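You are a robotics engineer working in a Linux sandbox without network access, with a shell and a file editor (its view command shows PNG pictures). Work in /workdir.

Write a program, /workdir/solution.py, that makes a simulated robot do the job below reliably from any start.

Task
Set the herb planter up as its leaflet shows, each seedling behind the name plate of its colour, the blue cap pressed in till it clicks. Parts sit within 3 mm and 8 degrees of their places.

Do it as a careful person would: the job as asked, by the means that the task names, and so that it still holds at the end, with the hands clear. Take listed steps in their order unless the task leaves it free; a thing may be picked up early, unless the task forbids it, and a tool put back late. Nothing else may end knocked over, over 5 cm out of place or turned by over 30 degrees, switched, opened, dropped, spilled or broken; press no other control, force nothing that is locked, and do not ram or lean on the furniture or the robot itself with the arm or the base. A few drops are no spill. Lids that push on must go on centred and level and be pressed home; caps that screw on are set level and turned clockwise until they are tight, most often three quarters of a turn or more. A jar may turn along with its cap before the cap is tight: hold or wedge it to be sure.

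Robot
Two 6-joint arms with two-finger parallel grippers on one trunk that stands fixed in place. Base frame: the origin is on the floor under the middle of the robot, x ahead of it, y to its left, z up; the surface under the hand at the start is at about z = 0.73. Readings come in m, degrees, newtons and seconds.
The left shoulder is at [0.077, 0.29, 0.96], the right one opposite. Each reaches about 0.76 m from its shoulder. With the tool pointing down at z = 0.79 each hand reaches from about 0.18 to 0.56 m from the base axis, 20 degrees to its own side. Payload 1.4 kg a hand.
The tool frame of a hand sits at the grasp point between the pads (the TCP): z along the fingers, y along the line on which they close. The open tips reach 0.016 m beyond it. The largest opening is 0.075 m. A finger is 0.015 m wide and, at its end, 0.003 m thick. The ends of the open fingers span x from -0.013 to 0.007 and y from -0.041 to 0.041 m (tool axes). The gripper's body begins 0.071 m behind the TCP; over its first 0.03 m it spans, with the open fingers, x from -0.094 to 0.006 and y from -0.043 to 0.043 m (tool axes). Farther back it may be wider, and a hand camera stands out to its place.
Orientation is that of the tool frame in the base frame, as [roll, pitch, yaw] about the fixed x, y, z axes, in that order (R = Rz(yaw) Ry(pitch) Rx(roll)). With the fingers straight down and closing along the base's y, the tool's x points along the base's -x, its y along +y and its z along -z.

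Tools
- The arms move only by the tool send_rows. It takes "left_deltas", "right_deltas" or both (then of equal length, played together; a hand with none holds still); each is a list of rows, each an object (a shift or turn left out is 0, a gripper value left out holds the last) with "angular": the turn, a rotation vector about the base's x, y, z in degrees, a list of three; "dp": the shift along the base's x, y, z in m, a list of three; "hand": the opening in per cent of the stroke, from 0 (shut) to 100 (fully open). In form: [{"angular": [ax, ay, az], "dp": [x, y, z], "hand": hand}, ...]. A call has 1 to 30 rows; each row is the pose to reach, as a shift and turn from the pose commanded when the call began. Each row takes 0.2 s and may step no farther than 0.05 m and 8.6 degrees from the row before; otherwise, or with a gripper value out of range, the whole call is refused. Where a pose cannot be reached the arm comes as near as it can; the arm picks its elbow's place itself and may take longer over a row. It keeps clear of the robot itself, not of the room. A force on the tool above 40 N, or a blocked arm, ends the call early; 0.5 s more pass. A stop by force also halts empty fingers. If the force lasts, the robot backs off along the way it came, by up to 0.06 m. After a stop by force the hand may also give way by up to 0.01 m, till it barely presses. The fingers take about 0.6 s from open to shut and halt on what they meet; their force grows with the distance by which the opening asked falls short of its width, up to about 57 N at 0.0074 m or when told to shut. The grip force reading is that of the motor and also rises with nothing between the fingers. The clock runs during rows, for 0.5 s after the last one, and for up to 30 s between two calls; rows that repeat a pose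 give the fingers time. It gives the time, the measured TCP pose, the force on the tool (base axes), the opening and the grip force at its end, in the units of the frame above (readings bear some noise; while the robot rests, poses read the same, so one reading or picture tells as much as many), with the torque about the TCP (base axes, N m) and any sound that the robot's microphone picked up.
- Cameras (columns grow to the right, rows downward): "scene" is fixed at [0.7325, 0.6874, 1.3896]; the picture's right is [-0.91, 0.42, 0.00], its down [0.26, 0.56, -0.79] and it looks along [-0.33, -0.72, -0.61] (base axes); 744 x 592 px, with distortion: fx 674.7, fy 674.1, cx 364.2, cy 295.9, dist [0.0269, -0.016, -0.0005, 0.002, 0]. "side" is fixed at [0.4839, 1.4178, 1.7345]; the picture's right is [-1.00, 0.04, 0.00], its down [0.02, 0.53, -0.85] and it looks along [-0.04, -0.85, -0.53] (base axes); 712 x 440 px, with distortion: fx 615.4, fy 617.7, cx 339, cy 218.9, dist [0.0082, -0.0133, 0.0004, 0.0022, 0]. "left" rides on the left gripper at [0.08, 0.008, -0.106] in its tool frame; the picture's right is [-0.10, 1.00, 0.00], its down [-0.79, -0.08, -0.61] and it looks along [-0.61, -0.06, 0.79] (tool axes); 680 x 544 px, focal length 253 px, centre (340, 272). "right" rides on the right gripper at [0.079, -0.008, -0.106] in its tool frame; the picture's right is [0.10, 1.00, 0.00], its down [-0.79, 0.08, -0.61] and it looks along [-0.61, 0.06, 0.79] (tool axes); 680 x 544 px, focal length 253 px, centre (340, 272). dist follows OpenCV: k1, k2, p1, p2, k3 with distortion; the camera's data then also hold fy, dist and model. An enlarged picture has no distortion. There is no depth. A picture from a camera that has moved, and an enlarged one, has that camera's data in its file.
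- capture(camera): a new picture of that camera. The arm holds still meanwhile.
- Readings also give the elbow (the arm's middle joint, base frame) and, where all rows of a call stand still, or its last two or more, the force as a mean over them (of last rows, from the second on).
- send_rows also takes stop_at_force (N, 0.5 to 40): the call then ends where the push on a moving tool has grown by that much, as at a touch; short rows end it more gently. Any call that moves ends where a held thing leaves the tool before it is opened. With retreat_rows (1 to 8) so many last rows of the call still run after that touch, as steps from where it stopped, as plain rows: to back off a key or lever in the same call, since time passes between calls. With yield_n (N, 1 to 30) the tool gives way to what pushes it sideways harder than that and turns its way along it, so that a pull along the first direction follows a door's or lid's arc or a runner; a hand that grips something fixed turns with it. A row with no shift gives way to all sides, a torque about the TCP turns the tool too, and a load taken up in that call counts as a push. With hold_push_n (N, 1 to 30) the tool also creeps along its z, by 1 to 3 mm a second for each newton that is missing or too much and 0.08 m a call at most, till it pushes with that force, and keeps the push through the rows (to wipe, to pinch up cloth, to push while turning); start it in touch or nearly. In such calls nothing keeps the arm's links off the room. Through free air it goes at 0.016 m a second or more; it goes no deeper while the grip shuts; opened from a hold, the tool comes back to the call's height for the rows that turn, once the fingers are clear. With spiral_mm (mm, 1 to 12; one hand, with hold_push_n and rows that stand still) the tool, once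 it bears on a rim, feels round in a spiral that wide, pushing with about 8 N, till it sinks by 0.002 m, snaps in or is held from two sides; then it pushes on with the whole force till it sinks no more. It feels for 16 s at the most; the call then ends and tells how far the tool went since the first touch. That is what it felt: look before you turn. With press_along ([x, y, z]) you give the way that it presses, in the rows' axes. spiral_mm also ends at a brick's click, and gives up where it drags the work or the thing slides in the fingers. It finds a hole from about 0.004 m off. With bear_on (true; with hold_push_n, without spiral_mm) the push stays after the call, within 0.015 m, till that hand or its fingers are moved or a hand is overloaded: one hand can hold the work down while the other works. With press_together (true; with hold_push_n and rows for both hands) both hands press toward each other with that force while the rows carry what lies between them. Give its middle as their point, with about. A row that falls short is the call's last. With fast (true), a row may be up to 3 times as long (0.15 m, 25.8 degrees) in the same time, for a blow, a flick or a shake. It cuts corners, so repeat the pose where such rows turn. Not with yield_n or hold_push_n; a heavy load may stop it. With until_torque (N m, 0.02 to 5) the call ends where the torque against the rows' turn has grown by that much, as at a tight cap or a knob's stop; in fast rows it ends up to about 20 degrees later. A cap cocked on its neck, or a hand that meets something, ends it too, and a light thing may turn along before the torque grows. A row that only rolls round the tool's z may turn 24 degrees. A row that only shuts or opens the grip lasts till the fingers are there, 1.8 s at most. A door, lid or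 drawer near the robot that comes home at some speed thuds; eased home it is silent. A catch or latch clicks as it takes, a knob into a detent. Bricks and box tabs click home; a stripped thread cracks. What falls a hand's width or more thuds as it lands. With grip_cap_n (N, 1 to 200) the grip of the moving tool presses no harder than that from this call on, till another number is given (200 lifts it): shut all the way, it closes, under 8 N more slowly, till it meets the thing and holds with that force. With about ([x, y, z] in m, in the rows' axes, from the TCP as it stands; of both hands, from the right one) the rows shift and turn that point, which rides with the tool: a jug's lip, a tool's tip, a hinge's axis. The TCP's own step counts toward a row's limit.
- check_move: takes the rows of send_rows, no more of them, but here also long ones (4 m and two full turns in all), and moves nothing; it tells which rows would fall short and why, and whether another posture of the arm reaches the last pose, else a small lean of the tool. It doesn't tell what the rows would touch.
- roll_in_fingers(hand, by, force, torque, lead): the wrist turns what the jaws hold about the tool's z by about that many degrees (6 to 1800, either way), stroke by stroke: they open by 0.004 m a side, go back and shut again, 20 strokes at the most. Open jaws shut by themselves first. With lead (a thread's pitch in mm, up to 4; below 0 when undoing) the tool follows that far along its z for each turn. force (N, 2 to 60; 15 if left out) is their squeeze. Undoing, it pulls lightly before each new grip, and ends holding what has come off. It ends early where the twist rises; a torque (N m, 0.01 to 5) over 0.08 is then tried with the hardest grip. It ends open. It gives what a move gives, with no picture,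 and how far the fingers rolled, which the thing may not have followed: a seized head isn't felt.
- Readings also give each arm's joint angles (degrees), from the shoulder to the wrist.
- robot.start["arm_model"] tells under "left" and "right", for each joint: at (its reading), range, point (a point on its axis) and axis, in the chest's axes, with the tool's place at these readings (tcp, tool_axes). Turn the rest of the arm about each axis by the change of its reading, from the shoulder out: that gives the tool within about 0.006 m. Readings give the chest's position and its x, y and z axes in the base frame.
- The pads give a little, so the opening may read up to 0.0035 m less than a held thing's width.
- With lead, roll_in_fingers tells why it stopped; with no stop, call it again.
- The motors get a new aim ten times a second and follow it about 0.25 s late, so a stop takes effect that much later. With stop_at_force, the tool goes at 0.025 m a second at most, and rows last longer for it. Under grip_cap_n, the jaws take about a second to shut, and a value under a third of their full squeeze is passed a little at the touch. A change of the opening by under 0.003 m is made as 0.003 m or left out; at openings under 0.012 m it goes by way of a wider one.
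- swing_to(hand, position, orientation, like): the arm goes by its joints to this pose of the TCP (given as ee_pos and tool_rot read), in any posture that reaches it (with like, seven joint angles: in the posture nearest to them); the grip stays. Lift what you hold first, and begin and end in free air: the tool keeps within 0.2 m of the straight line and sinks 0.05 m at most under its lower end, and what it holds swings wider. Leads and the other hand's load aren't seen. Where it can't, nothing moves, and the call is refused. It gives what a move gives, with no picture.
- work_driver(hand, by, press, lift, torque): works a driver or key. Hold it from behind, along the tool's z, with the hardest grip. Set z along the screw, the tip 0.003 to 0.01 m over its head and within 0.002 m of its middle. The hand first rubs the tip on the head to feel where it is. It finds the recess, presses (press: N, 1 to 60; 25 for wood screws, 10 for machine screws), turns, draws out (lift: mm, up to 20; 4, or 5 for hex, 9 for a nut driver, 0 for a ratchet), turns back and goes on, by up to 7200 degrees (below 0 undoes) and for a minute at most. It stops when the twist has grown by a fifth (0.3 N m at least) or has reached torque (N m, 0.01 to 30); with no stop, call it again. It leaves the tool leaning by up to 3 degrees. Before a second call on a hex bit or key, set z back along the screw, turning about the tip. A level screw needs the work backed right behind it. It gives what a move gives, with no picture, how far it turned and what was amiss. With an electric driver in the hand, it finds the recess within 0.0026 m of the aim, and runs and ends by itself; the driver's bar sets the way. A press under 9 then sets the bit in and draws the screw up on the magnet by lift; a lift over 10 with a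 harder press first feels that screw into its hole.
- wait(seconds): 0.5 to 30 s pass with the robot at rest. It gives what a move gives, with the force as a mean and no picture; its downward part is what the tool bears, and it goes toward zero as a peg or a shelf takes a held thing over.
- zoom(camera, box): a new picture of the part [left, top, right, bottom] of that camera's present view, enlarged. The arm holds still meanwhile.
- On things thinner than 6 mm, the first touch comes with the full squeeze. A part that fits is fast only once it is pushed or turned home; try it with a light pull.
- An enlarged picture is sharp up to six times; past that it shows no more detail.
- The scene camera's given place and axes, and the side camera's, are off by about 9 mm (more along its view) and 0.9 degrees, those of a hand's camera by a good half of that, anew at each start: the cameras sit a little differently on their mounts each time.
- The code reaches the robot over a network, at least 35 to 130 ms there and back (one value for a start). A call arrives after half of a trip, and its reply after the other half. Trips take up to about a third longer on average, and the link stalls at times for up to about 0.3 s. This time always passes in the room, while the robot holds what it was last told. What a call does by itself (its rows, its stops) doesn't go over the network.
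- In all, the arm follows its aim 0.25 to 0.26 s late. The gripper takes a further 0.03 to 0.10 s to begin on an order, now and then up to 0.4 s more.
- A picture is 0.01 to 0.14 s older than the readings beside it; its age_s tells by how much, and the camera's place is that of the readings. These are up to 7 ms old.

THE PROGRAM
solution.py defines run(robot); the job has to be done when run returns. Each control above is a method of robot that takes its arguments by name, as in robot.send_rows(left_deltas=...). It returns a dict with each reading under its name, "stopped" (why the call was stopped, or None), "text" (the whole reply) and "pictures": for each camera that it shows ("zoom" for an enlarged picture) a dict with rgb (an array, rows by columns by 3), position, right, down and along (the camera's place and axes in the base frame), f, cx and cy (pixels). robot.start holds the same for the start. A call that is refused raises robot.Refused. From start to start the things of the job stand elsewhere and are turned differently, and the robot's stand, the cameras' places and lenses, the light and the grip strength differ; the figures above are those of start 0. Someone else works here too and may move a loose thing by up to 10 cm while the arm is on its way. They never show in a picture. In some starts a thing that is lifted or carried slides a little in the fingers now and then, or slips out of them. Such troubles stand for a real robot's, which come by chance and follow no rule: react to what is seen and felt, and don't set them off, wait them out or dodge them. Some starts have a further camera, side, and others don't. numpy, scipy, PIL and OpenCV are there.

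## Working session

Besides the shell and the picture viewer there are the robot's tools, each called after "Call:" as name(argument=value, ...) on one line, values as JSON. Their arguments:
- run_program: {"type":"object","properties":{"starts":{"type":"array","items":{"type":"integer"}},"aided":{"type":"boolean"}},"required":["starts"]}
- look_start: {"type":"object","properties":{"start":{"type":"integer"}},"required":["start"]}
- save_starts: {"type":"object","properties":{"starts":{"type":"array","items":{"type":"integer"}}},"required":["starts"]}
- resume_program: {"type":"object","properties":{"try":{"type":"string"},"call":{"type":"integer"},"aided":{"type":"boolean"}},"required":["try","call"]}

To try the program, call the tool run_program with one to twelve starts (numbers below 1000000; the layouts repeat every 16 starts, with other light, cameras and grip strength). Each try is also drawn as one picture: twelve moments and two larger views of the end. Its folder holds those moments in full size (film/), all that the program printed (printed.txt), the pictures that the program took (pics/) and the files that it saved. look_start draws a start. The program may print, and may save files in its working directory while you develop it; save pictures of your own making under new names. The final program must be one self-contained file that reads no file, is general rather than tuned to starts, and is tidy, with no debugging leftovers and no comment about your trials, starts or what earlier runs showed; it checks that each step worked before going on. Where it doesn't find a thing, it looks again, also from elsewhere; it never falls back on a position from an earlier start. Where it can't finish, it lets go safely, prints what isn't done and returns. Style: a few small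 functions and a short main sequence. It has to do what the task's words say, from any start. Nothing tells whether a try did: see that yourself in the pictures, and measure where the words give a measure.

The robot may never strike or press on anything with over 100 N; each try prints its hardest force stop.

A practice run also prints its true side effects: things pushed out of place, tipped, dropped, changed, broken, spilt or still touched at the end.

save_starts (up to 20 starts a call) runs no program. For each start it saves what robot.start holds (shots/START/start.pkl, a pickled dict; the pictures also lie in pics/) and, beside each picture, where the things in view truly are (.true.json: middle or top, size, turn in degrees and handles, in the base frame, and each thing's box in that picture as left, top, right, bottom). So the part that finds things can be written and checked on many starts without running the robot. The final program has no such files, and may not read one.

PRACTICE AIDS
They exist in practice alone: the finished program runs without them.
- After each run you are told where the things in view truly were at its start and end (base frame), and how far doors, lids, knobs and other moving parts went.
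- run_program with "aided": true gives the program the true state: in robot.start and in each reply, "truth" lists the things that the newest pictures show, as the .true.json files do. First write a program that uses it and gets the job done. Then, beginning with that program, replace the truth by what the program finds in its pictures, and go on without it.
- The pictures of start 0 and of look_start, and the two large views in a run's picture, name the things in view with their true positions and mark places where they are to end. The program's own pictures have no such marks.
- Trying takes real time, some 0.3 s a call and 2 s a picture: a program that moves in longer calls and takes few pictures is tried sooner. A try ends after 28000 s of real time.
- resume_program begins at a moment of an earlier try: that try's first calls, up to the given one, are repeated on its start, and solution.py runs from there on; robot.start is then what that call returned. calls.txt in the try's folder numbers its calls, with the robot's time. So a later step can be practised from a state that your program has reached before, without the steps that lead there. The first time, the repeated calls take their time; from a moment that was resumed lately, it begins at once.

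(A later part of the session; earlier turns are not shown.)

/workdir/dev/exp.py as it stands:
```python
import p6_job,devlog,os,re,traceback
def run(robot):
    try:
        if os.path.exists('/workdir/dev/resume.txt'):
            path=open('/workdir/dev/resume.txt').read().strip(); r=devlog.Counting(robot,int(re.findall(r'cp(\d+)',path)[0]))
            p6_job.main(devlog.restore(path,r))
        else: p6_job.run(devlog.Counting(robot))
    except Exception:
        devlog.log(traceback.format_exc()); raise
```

```bash
cd /workdir; ls; wc -l dev/*.py; cat solution.py
```

```text
dev
pics
runs
shots
solution.py
start0
tmp
   33 dev/base.py
   23 dev/dbg.py
   47 dev/devlog.py
    9 dev/exp.py
   83 dev/geo.py
   15 dev/lab.py
  245 dev/p1_shapes.py
  281 dev/p2_fit.py
  169 dev/p3_reach.py
  225 dev/p4_arm.py
  121 dev/p5_find.py
  310 dev/p6_job.py
   98 dev/vis.py
 1659 total
import sys
sys.path.insert(0,'/workdir/dev')
from exp import run
```

```bash
cd /workdir/dev; cat p1_shapes.py p2_fit.py
```

```text
import itertools

import cv2
import numpy as np
from scipy.spatial.transform import Rotation

# ---------------------------------------------------------------- geometry (mm and degrees)

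TABLE = 730.0


def pose(p=(0, 0, 0), R=np.eye(3)):
    T = np.eye(4)
    T[:3, :3], T[:3, 3] = R, p
    return T


def turn(*v):
    """Rotation matrix of a rotation vector."""
    return cv2.Rodrigues(np.radians(np.array(v, float)))[0]


def angles(R):
    """Rotation vector of a rotation matrix."""
    return Rotation.from_matrix(R[:3, :3]).as_rotvec(degrees=True)


def twist(x):
    return pose(x[:3], turn(*x[3:]))


def untwist(T):
    return np.r_[T[:3, 3], angles(T)]


def inv(T):
    return pose(-T[:3, :3].T @ T[:3, 3], T[:3, :3].T)


def put(T, P):
    return P @ T[:3, :3].T + T[:3, 3]


def raised(T, dz):
    return pose((0, 0, dz)) @ T


def norm(v):
    return np.linalg.norm(v, axis=-1)


def grid(*axes):
    return np.array(list(itertools.product(*axes)), float)


def box_dist(P, lo, hi):
    q = np.maximum(np.array(lo, float) - P, P - np.array(hi, float))
    deepest = np.maximum(np.maximum(q[..., 0], q[..., 1]), q[..., 2])
    return norm(np.maximum(q, 0)) + np.minimum(deepest, 0)


def line(a, b, n):
    """n edge samples, each a point and its direction."""
    a, b = np.array(a, float), np.array(b, float)
    return np.hstack([a + (np.arange(n)[:, None] + .5) / n * (b - a), np.tile((b - a) / norm(b - a), (n, 1))])


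def ring(r, z, x=0, n=28):
    a = np.arange(n) * 2 * np.pi / n
    return np.stack([x + r * np.cos(a), r * np.sin(a), z + 0 * a, -np.sin(a), np.cos(a), 0 * a], 1)


def rectangle(x0, x1, y0, y1, z, nx, ny, cut):
    return np.vstack([line((x0 + cut, y, z), (x1 - cut, y, z), nx) for y in (y0, y1)]
                     + [line((x, y0 + cut, z), (x, y1 - cut, z), ny) for x in (x0, x1)])


def box_edges(lo, hi, n):
    return np.vstack([rectangle(lo[0], hi[0], lo[1], hi[1], z, n[0], n[1], .5) for z in (lo[2], hi[2])]
                     + [line((x, y, lo[2]), (x, y, hi[2]), n[2]) for x in (lo[0], hi[0]) for y in (lo[1], hi[1])])


def box_skin(lo, hi, step):
    P = grid(*[np.linspace(a, b, int(np.ceil((b - a) / step)) + 1) for a, b in zip(lo, hi)])
    return P[box_dist(P, lo, hi) > -1e-6]


# ---------------------------------------------------------------- the shapes of the kit
# A shape has bounds (lo, hi), a distance function, the edges seen from an eye and skin points.

CUP_X, CAP_X, STICK_X, SLOT_Y = (-92, -28, 36), 86, 116, -54
FLOOR_Z, SLOT_Z, RIM_Z, LID_Z = 8, 18, 62, (7.8, 16)


class Block:
    def __init__(self, lo, hi, samples=(10, 4, 6)):
        self.lo, self.hi = np.array(lo, float), np.array(hi, float)
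        self.lines, self.skin = box_edges(lo, hi, samples), box_skin(lo, hi, 8)
        self.painted = grid(*[np.linspace(a, b, 7)[1:-1] for a, b in zip(lo[:2], hi[:2])], hi[2:])

    def dist(self, P):
        return box_dist(P, self.lo, self.hi)

    def edges(self, eye):
        return self.lines


class Lid(Block):
    HOLES = [(x, 21) for x in CUP_X] + [(CAP_X, 10.25), (STICK_X, 4.45)]

    def __init__(self):
        super().__init__((-135, -29, LID_Z[0]), (135, 29, LID_Z[1]), (26, 8, 2))
        self.lines = np.vstack([self.lines] + [ring(r, z, x, 24) for x, r in self.HOLES for z in LID_Z])
        top = grid(np.arange(-131, 132, 9), (-25, -13, 0, 13, 25), [LID_Z[1]])
        self.painted = top[self.dist(top - (0, 0, 4)) < -2]

    def dist(self, P):
        holes = [r - np.hypot(P[..., 0] - x, P[..., 1]) for x, r in self.HOLES]
        return np.max([super().dist(P)] + holes, 0)


class Rack(Block):
    def __init__(self):
        super().__init__((-110, -20, 0), (110, 20, 16))
        self.lines = np.vstack([box_edges((-110, -20, 0), (110, 20, 6), (12, 4, 1))]
                               + [box_edges((-110, y, 6), (110, y + 9.2, 16), (12, 2, 2)) for y in (-11.9, 2.7)])
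        self.painted = np.vstack([grid(range(-100, 101, 10), (-y, y), [z]) for y, z in ((7, 16), (16, 6))])

    def dist(self, P):
        folded = np.concatenate([np.abs(P[..., :2]), P[..., 2:]], -1)
        return np.minimum(box_dist(P, (-110, -20, 0), (110, 20, 6)), box_dist(folded, (-110, 2.7, 0), (110, 11.9, 16)))


class Trough:
    """Its origin lies under the middle of the tub; x runs to the right and y to the back."""
    lo, hi = np.array([-140., -66, 0]), np.array([140., 38, RIM_Z])
    sharp = np.vstack([rectangle(-135, 135, -28, 28, FLOOR_Z, 20, 6, 6)]
                      + [rectangle(x - 26.6, x + 26.6, SLOT_Y - 6.8, SLOT_Y + 6.8, FLOOR_Z, 5, 3, .7) for x in CUP_X]
                      + [rectangle(x + s * 22.6, x + s * 26.6, SLOT_Y - 2.6, SLOT_Y + 2.6, SLOT_Z, 1, 4, 0)
                         for x in CUP_X for s in (-1, 1)])
    rounded = [(1.8, rectangle(-133, 133, -26.3, 26.3, RIM_Z - 1.8, 22, 10, 5)),
               (1.6, rectangle(-138.2, 138.2, -64.4, 36.5, FLOOR_Z - 1.6, 20, 12, 3)),
               (2, np.vstack([line((x, y, 12), (x, y, 57), 6) for x in (-132.3, 132.3) for y in (-25.5, 25.5)])),
               (.8, np.vstack([line((x - 21, SLOT_Y + y, SLOT_Z - .8), (x + 21, SLOT_Y + y, SLOT_Z - .8), 6)
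                               for x in CUP_X for y in (-6, -3.4, 3.4, 6)]))]
    painted = np.vstack([grid(range(-120, 121, 20), (-28, -24.5, 24.5, 28), (25, 48)),
                         grid(range(-120, 121, 20), (-38, 0), [FLOOR_Z])])

    def dist(self, P):
        tub = np.maximum(box_dist(P, (-132.8, -25.8, 0), (132.8, 25.8, RIM_Z - 2.3)) - 2,
                         -box_dist(P, (-131.5, -24.8, FLOOR_Z), (131.5, 24.8, 200)))
        Q = P - (0, SLOT_Y, 0)
        Q[..., 0] -= CUP_X[1] + 64 * np.clip(np.round((Q[..., 0] - CUP_X[1]) / 64), -1, 1)
        slots = np.maximum(box_dist(Q, (-26.6, -6.6, 0), (26.6, 6.6, SLOT_Z - .2)),
                           -box_dist(Q, (-22.6, -2.7, FLOOR_Z), (22.6, 2.7, 200)))
        return np.min([tub, slots, box_dist(P, (-138, -64, 2), (138, 36, FLOOR_Z - 2)) - 2], 0)

    def edges(self, eye):
        found = [self.sharp]
        for radius, cores in self.rounded:
            side = np.cross(cores[:, 3:], eye - cores[:, :3])
            side = np.pad(radius * side / norm(side)[:, None], ((0, 0), (0, 3)))
            found += [cores + side, cores - side]
        return np.vstack(found)


class Lathe:
    """A round part, from its profile of (radius, height) and the rings that show as edges."""

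    def __init__(self, profile, rings, bore=None, plant=None, painted_from=0):
        self.profile, self.bore, self.plant = np.array(profile, float), bore, plant
        r, self.top = self.profile[:, 0].max(), profile[-1][1]
        self.lo, self.hi = np.array([-r, -r, 0]), np.array([r, r, plant or self.top])
        self.lines = np.vstack([ring(*c) for c in rings])
        heights = np.linspace(0, self.top, int(self.top / 5) + 2)
        self.skin = np.vstack([ring(self.radius(z), z, n=14)[:, :3] for z in heights]
                              + [ring(r / 2, self.top, n=6)[:, :3]] * (not plant))
        self.painted = self.skin[self.skin[:, 2] >= painted_from]

    def radius(self, z):
        return np.interp(z, self.profile[:, 1], self.profile[:, 0])

    def dist(self, P):
        r, z = np.hypot(P[..., 0], P[..., 1]), P[..., 2]
        d = np.maximum(r - self.radius(z), np.maximum(-z, z - self.top))
        if self.bore:
            d = np.maximum(d, np.minimum(self.bore - r, z - 3))
        if self.plant:
            d = np.minimum(d, np.maximum(r - 12, np.maximum(self.top - z, z - self.plant)))
        return d

    def edges(self, eye):
        found, bearing = [self.lines], np.arctan2(eye[1], eye[0])
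        for (r0, z0), (r1, z1) in zip(self.profile, self.profile[1:]):
            if z1 - z0 > 3:
                half = np.arccos(np.clip((r0 + (r1 - r0) / (z1 - z0) * (eye[2] - z0)) / max(norm(eye[:2]), 1), -1, 1))
                found += [line((r0 * np.cos(a), r0 * np.sin(a), z0), (r1 * np.cos(a), r1 * np.sin(a), z1),
                               int((z1 - z0) / 2.5) + 2) for a in (bearing - half, bearing + half)]
        return np.vstack(found)


FINGER = [(15.5, -4, 3), (8, -9, 3.7), (0, -16, 5.1), (-10, -23, 6.9), (-20, -29, 10), (-32, -38, 15), (-45, -47, 21), (-57, -75, 25)]


class Hand:
    """Fingers, gripper body and wrist in the tool frame, at a given opening."""
    lo, hi = np.array([-100., -65, -190]), np.array([10., 65, 16])

    bulk = np.vstack([box_skin((-94, -45, -100), (7, 45, -68), 23), line((7, 0, -115), (70, 0, -115), 4)[:, :3],
                      put(pose((87, 0, -116), turn(0, -37.6, 0)), box_skin((-12, -20, -12), (12, 20, 12), 20))]
                     + [ring(36, z, -44, 10)[:, :3] for z in (-125, -160, -200)])

    def __init__(self, gap):
        self.half = gap / 2
        self.fingers = np.array([(x, s * (self.half + y), z) for s in (-1, 1) for z, back, thick in FINGER
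                                 for x in np.linspace(back, 7, 3 + int(back < -25) * 2) for y in (0, thick)])
        self.skin = np.vstack([self.fingers, self.bulk])

    def dist(self, P):
        x, y, z = P[..., 0], np.abs(P[..., 1]) - self.half, P[..., 2]
        finger = np.max([x - 6.5, np.interp(z, (-65, -45, -20, 0, 13), (-94, -46.4, -28.8, -15.9, -4.2)) - x,
                         -y, y - np.interp(z, (-55, -14, 13), (24.8, 7.6, 2.7)), z - 13.1, -75 - z], 0)
        wrist = np.maximum(np.hypot(x + 44, P[..., 1]) - 31, np.abs(z + 140) - 50)
        return np.min([finger, wrist, box_dist(P, (-94, -46, -100), (7, 46, -61))], 0)

    def edges(self, eye):
        found = []
        for s in (-1, 1):
            outer = [(6.5, s * (self.half + t), z) for t, z in ((0, 13.1), (2.7, 13.1), (7.55, -14), (21, -46))]
            inner = [(x, s * self.half, z) for x, z in ((6.5, 13.1), (-4.2, 13.1), (-15.9, 0), (-28.8, -20))]
            found += [line(a, b, int(norm(np.subtract(a, b)) / 2.2) + 1)
                      for path in (outer, inner) for a, b in zip(path, path[1:])]
        return np.vstack(found)


TROUGH, LID, RACK = Trough(), Lid(), Rack()
PLATE = Block((-22, -2, 0), (22, 2, 36), (10, 4, 8))
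STAND = Block((-20, -20, 0), (20, 20, 28), (6, 6, 5))
CUP = Lathe([(16.2, 0), (19, 20), (19.3, 36.3), (25.5, 36.31), (25.5, 44)],
            [(16.2, 0), (25.5, 36.3), (25.5, 44), (18.3, 44)], bore=17.5)
POT = Lathe([(13, 0), (16, 36.7), (16, 52.7)], [(13, 0), (16, 52.7)], plant=85)
CAP = Lathe([(9.3, 0), (9.9, 1.5), (9.9, 8), (13.4, 8.01), (13.4, 18.8), (12.3, 20)],
            [(9.3, 0), (13.4, 8), (13.4, 18.8), (12.3, 20)])
STICK = Lathe([(4, 0), (4, 53.8), (8, 53.81), (8, 66.5), (6.5, 68)], [(8, 53.8), (8, 66.5), (6.5, 68)],
              painted_from=54)
from p1_shapes import *
from devlog import log  #dbg
# ---------------------------------------------------------------- fitting shapes to pictures


class Body:
    """A thing, hand or camera: a pose on the table or on a parent body, and how far a fit may shift it."""

    def __init__(self, T, shape=None, parent=None, slack=0, name="", colour=None):
        self.T, self.shape, self.parent, self.name, self.colour = T, shape, parent, name, colour
        self.slack = np.zeros(6) + slack

    def chain(self):
        return [self] + (self.parent.chain() if self.parent else [])

    @property
    def world(self):
        return self.parent.world @ self.T if self.parent else self.T

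    @property
    def held(self):
        return any(isinstance(b.shape, Hand) for b in self.chain())

    def attach(self, parent):
        self.T, self.parent = inv(parent.world) @ self.world if parent else self.world, parent


class View:
    """A picture without distortion, the camera that took it, and the bodies that may hide things in it."""

    def __init__(self, picture, camera=None, hiders=(), white=None):
        self.rgb, self.f = picture["rgb"], picture["f"]
        self.centre = np.array([picture["cx"], picture["cy"]]) - .5
        if "dist" in picture:
            K = np.array([[self.f, 0, self.centre[0]], [0, self.f, self.centre[1]], [0, 0, 1]])
            lens = K.copy()
            lens[1, 1] = picture["fy"]
            self.rgb = cv2.undistort(self.rgb, lens, np.array(picture["dist"]), None, K)
        self.size = np.array(self.rgb.shape[1::-1])
        self.soft = cv2.GaussianBlur(self.rgb.astype(np.float32), (0, 0), .8) + 25
        self.camera, self.hiders = camera or Body(camera_pose(picture)), list(hiders)
        self.white, self.pyramid = table_colour(self.rgb) if white is None else white, []

    def maps(self, level):
        """Evidence for edges in eight directions and for each colour, halved in size `level` times."""
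        if not self.pyramid:
            self.pyramid.append(np.array(edge_maps(np.log(self.soft)) + colour_maps(self.rgb / self.white)))
        while len(self.pyramid) <= level:
            self.pyramid.append(np.array([cv2.pyrDown(m) for m in self.pyramid[-1]]))
        self.pyramid[level][:, [0, -1]] = self.pyramid[level][:, :, [0, -1]] = 0
        return self.pyramid[level]

    def evidence(self, Q, kinds, level):
        """What the maps of these kinds hold where the camera sees the points Q."""
        maps, uv = self.maps(level), self.pixels(Q)
        u, v = np.moveaxis(np.clip(uv / 2 ** level + .5, 0, np.array(maps.shape[:0:-1]) - 1).astype(int), -1, 0)
        return np.minimum(maps[kinds, v, u] * np.where(kinds < 8, 1.4 ** level, 1), 1)

    def pixels(self, Q):
        return Q[..., :2] / np.maximum(Q[..., 2:], 1) * self.f + self.centre

    def project(self, P):
        return self.pixels(put(inv(self.camera.world), P))

    def inside(self, uv, border=4):
        return (uv > border).all(-1) & (uv < self.size - 1 - border).all(-1)


HUES = {"purple": (268, 30, .17), "green": (135, 40, .15), "yellow": (50, 10, .33), "blue": (218, 16, .22),
        "red": (357, 16, .28), "wood": (31, 10, .2), "cream": (50, 30, .035)}
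COLOURS = [*HUES, "black"]


def table_colour(rgb):
    pixels = rgb[::4, ::4].reshape(-1, 3)
    return np.median(pixels[pixels.min(1) >= np.percentile(pixels.min(1), 85)], 0).astype(np.float32)


def colour_maps(balanced):
    hue, sat, value = cv2.split(cv2.cvtColor(cv2.GaussianBlur(balanced, (0, 0), .8), cv2.COLOR_RGB2HSV))
    maps = [np.clip(3 - 2.5 * np.abs((hue - h + 180) % 360 - 180) / width, 0, 1) * np.clip(2.5 * sat / s - 2, 0, 1)
            for h, width, s in HUES.values()]
    maps[-1] *= np.clip((.24 - sat) * 15, 0, 1)
    return maps + [np.clip((.46 - value) * 8, 0, 1) * np.clip((.42 - sat) * 8, 0, 1)]


def edge_maps(log):
    gx, gy = cv2.Sobel(log, -1, 1, 0) / 8, cv2.Sobel(log, -1, 0, 1) / 8
    xx, xy, yy = (cv2.GaussianBlur(cv2.transform(m, np.ones((1, 3))), (0, 0), .7) for m in (gx * gx, gx * gy, gy * gy))
    strength, direction = np.sqrt(xx + yy), np.arctan2(2 * xy, xx - yy)
    crest = np.clip((strength - .008) * 40, 0, 1) * np.clip(3 * strength / (cv2.dilate(strength, np.ones((5, 5))) + 1e-6) - 1.5, 0, 1)
    return [crest * np.clip(2.2 * np.cos(direction - k * np.pi / 4) - 1, 0, 1) for k in range(8)]


def camera_pose(picture):
    axes = np.array([picture["right"], picture["down"], picture["along"]]).T
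    return pose(1000 * np.array(picture["position"]), Rotation.from_matrix(axes).as_matrix())


def hidden(P, eye, shape, margin):
    """Which points the shape hides from the eye, all in the shape's frame."""
    length = norm(eye - P)
    ray = (eye - P) / length[:, None] + 1e-9
    cuts = np.stack([(shape.lo - 2 - P) / ray, (shape.hi + 2 - P) / ray])
    t, end = np.maximum(cuts.min(0).max(1), 1.), np.minimum(cuts.max(0).min(1), length - 5)
    result, live = np.zeros(len(P), bool), np.flatnonzero(t < end)
    while len(live):
        steps = t[live, None] + np.arange(12) * 1.3
        d = shape.dist(P[live, None] + steps[..., None] * ray[live, None])
        result[live] = ((d < np.minimum(margin, .4 * steps - 1.5).clip(-.25)) & (steps < end[live, None])).any(1)
        t[live] = steps[:, -1] + np.maximum(1.3, .7 * d[:, -1])
        live = live[~result[live] & (t[live] < end[live])]
    return result


def in_sight(view, body, P, others):
    """Which of the body's points show in the view; without others, just which of them face the camera."""
    eye, W = view.camera.world[:3, 3], put(body.world, P)
    if others is None:
        return ~hidden(P, put(inv(body.world), eye), body.shape, -.25)
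    seen = view.inside(view.project(W)) & (put(inv(view.camera.world), W)[:, 2] > 20)
    for other in [body] + [b for b in [*view.hiders, *others] if b is not body]:
        back = inv(other.world)
        if seen.any():
            seen[seen] = ~hidden(put(back, W[seen]), put(back, eye), other.shape, -.25 if other is body else 1.2)
    return seen


def edge_samples(view, body):
    """The body's edge points in the camera frame, their pixels and the edges' normals in the picture."""
    T = inv(view.camera.world) @ body.world
    E = body.shape.edges(inv(T)[:3, 3])
    Q = put(T, E[:, :3])
    uv = view.pixels(Q)
    along = view.pixels(Q + E[:, 3:] @ T[:3, :3].T) - uv
    return E[:, :3], Q, uv, along[:, ::-1] * (1, -1) / (norm(along)[:, None] + 1e-9)


def find_edges(view, uv, normal, reach):
    """The offset of the likeliest edge along each normal, and how clear it is."""
    s = np.arange(-reach - 1, reach + 1.01, .5)
    profile = 0
    for k in (-2.4, -1.2, 0, 1.2, 2.4):
        at = (uv[:, None] + s[:, None] * normal[:, None] + k * normal[:, None, ::-1] * (1, -1)).astype(np.float32)
        profile += cv2.remap(view.soft, at[..., 0], at[..., 1], cv2.INTER_CUBIC, borderMode=cv2.BORDER_REPLICATE)
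    g, s = norm((profile[:, 2:] - profile[:, :-2]) / profile.mean(1, keepdims=True)), s[2:-2]
    a, b, c = g[:, :-2], g[:, 1:-1], g[:, 2:]
    merit = ((b >= a) & (b > c)) * np.sqrt(np.minimum(b, .25)) * np.exp(-(s / reach) ** 2)
    best = np.arange(len(uv)), merit.argmax(1)
    a, b, c = a[best], b[best], c[best]
    offset = s[best[1]] + .25 * np.clip((a - c) / np.minimum(a - 2 * b + c, -1e-9), -1, 1)
    return offset, np.clip((b - .015) / .05, 0, 1) * (merit[best] > 0)


def pixel_slopes(view, body, Q, normal, free):
    """How each edge sample moves along its normal as the free bodies shift and turn."""
    pull = view.f / Q[:, 2:] * np.c_[normal, -(normal * Q[:, :2]).sum(1) / Q[:, 2]]
    J = np.zeros((len(Q), len(free), 6))
    for k, b in enumerate(free):
        sign = (b in body.chain()) - (b in view.camera.chain())
        if sign:
            T = inv(b.world) @ view.camera.world
            local = pull @ T[:3, :3].T
            J[:, k] = sign * np.c_[local, np.radians(np.cross(put(T, Q), local))]
    return J.reshape(len(Q), -1)


def fit(pairs, others=(), reaches=(8, 5, 3, 2, 2), kept=None, anchors=None):
    """Shift every body that has slack until the edges of the (view, body) pairs lie on those of the pictures.

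    If some are named as kept, the rest go back to where they were. Slack counts from a body's anchor, if it has one.
    """
    free = list({id(b): b for v, body in pairs for b in v.camera.chain() + body.chain() if b.slack.any()}.values())
    origin, stiffness = [(anchors or {}).get(b, b.T) for b in free], np.maximum(np.ravel([b.slack for b in free]), 1e-4) ** -2.
    seen = {}
    for round_, reach in enumerate(reaches):
        rows = {}
        for k, (view, body) in enumerate(pairs):
            P, Q, uv, normal = edge_samples(view, body)
            if round_ in (0, len(reaches) - 2):
                seen[k] = in_sight(view, body, P, others)
            if seen[k].any():
                Q, uv, normal = Q[seen[k]], uv[seen[k]], normal[seen[k]]
                rows[k] = (pixel_slopes(view, body, Q, normal, free), *find_edges(view, uv, normal, reach))
        if not rows or not free:
            break
        J, offset, clear = (np.concatenate(column) for column in zip(*rows.values()))
        x, dx = np.ravel([untwist(inv(T) @ b.T) for T, b in zip(origin, free)]), np.zeros(J.shape[1])
        for sharpness in (2, 2.4, 2.8, 3.2, 3.6):
            w = clear / (1 + ((offset - J @ dx) * sharpness / reach) ** 2) ** 2 / max(1, reach / 3) ** 2
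            dx = np.linalg.solve(J.T @ (J * w[:, None]) + np.diag(stiffness), J.T @ (w * offset) - stiffness * x)
        for b, step in zip(free, dx.reshape(-1, 6)):
            b.T = b.T @ twist(step)
    for b, T in zip(free, origin):
        b.T = b.T if kept is None or b in kept else T


def agreement(views, body, others):
    """How well the body's edges lie on those of the pictures: about 1 if it is there, under 0.4 if not, NaN unseen."""
    hits = []
    for view in views:
        P, Q, uv, normal = edge_samples(view, body)
        seen = in_sight(view, body, P, others)
        if seen.any():
            near = np.clip(.45 * view.f / Q[seen, 2], 1.2, 2.6)
            offset, clear = find_edges(view, uv[seen], normal[seen], 2 + int(near.mean() > 1.6))
            hits += list((np.abs(offset) < near) * clear)
    return sum(hits) / (len(hits) + 2) / (.6 if body.shape is TROUGH else .9) if len(hits) > 7 else np.nan


def certainty(views, body, others):
    """How surely the thing is there, going by its edges and its colour in the two views that show it best."""
    scores = []
    for view in views:
        P = body.shape.painted[in_sight(view, body, body.shape.painted, others)]
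        if len(P) > max(3, len(body.shape.painted) / 12):
            paint = view.evidence(put(inv(view.camera.world) @ body.world, P), 8 + COLOURS.index(body.colour), 0)
            scores.append(agreement([view], body, others) * min(1, .25 + 1.3 * paint.mean() ** .5))
    scores = sorted(score for score in scores if score >= 0)
    return np.mean(scores[-2:]) - .1 * (len(scores) < min(2, len(views))) if scores else np.nan


def marks(view, body, others, most):
    """Points of the body that show, in the camera frame, with the kind of evidence that each should meet."""
    P, Q, _, normal = edge_samples(view, body)
    kinds = np.round(np.arctan2(normal[:, 1], normal[:, 0]) * 8 / np.pi).astype(int) % 8
    found = [(Q, kinds, in_sight(view, body, P, others))]
    if body.colour:
        P = body.shape.painted
        found.append((put(inv(view.camera.world) @ body.world, P), np.full(len(P), 8 + COLOURS.index(body.colour)),
                      in_sight(view, body, P, others)))
    picks = [np.flatnonzero(seen) for _, _, seen in found]
    picks = [k[np.linspace(0, len(k) - 1, min(len(k), n)).astype(int)] for k, n in zip(picks, (most, most // 2))]
    return (np.concatenate([column[i][k] for column, k in zip(found, picks)]) for i in (0, 1))


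def twists(X):
    T = np.tile(np.eye(4), (len(X), 1, 1))
    T[:, :3, :3], T[:, :3, 3] = Rotation.from_rotvec(X[:, 3:], degrees=True).as_matrix(), X[:, :3]
    return T


def shifted(view, mover, Q, changes):
    """The camera-frame points Q after each of these changes to the mover."""
    A = inv(view.camera.world) @ mover.world
    T = (A @ (np.linalg.inv(changes) if mover in view.camera.chain() else changes) @ inv(A)).astype(np.float32)
    return Q.astype(np.float32) @ T[:, :3, :3].transpose(0, 2, 1) + T[:, None, :3, 3]


def search(pairs, mover, others=()):
    """Shift one body, well beyond its slack, to where the pairs agree best with their pictures, coarse to fine."""
    found = [(view, *marks(view, body, others, 400 // len(pairs) + 20)) for view, body in pairs]
    found = [entry for entry in found if len(entry[1])]
    if not found:
        return
    probes = twists(np.vstack([np.zeros(6), np.diag(mover.slack) / 10]))
    moves = np.hstack([view.pixels(shifted(view, mover, Q, probes)).reshape(7, -1) for view, Q, _ in found])
    metric = 100 * (moves[1:] - moves[0]) @ (moves[1:] - moves[0]).T / moves.shape[1]
    top = int(np.clip(np.log2(np.sqrt(np.trace(metric))) - .5, 1, 4))
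    random = np.random.default_rng(0)
    X = random.normal(size=(2000, 6)) * random.uniform(.3, 1.8, (2000, 1)) * (mover.slack > 0)
    for level in [*np.repeat(range(top, 0, -1), 2), 0, 0]:
        changes = twists(X * mover.slack)
        score = np.hstack([view.evidence(shifted(view, mover, Q, changes), kinds, level) for view, Q, kinds in found])
        X = X[np.argsort(.002 * (X ** 2).sum(1) - score.mean(1))[:30]]
        steps = random.multivariate_normal(np.zeros(6), np.linalg.inv(metric * 3 / 4 ** level + 2 * np.eye(6)), 600)
        X = np.vstack([X, np.tile(X, (20, 1)) + steps * (mover.slack > 0)])
    mover.T = mover.T @ twist(X[0] * mover.slack)


def refind(views, body, mover, slack, others):
    """Search for a better pose of the body by shifting the mover, and keep it if it is clearly better."""
    pairs, kept, tries = [(view, body) for view in views], mover.slack, []
    for wide in (False, True):
        mover.slack = slack if wide else kept
        if wide:
            search(pairs, mover, others)
        fit(pairs, others, (4, 3, 2), [mover])
        tries.append((np.nan_to_num(agreement(views, body, others)) - .08 * wide, mover.T))
    log("refind", body.name, tries[0][0], tries[1][0] + .08, untwist(inv(tries[0][1]) @ tries[1][1]))  #dbg
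    mover.T, mover.slack = max(tries, key=lambda entry: entry[0])[1], kept
```

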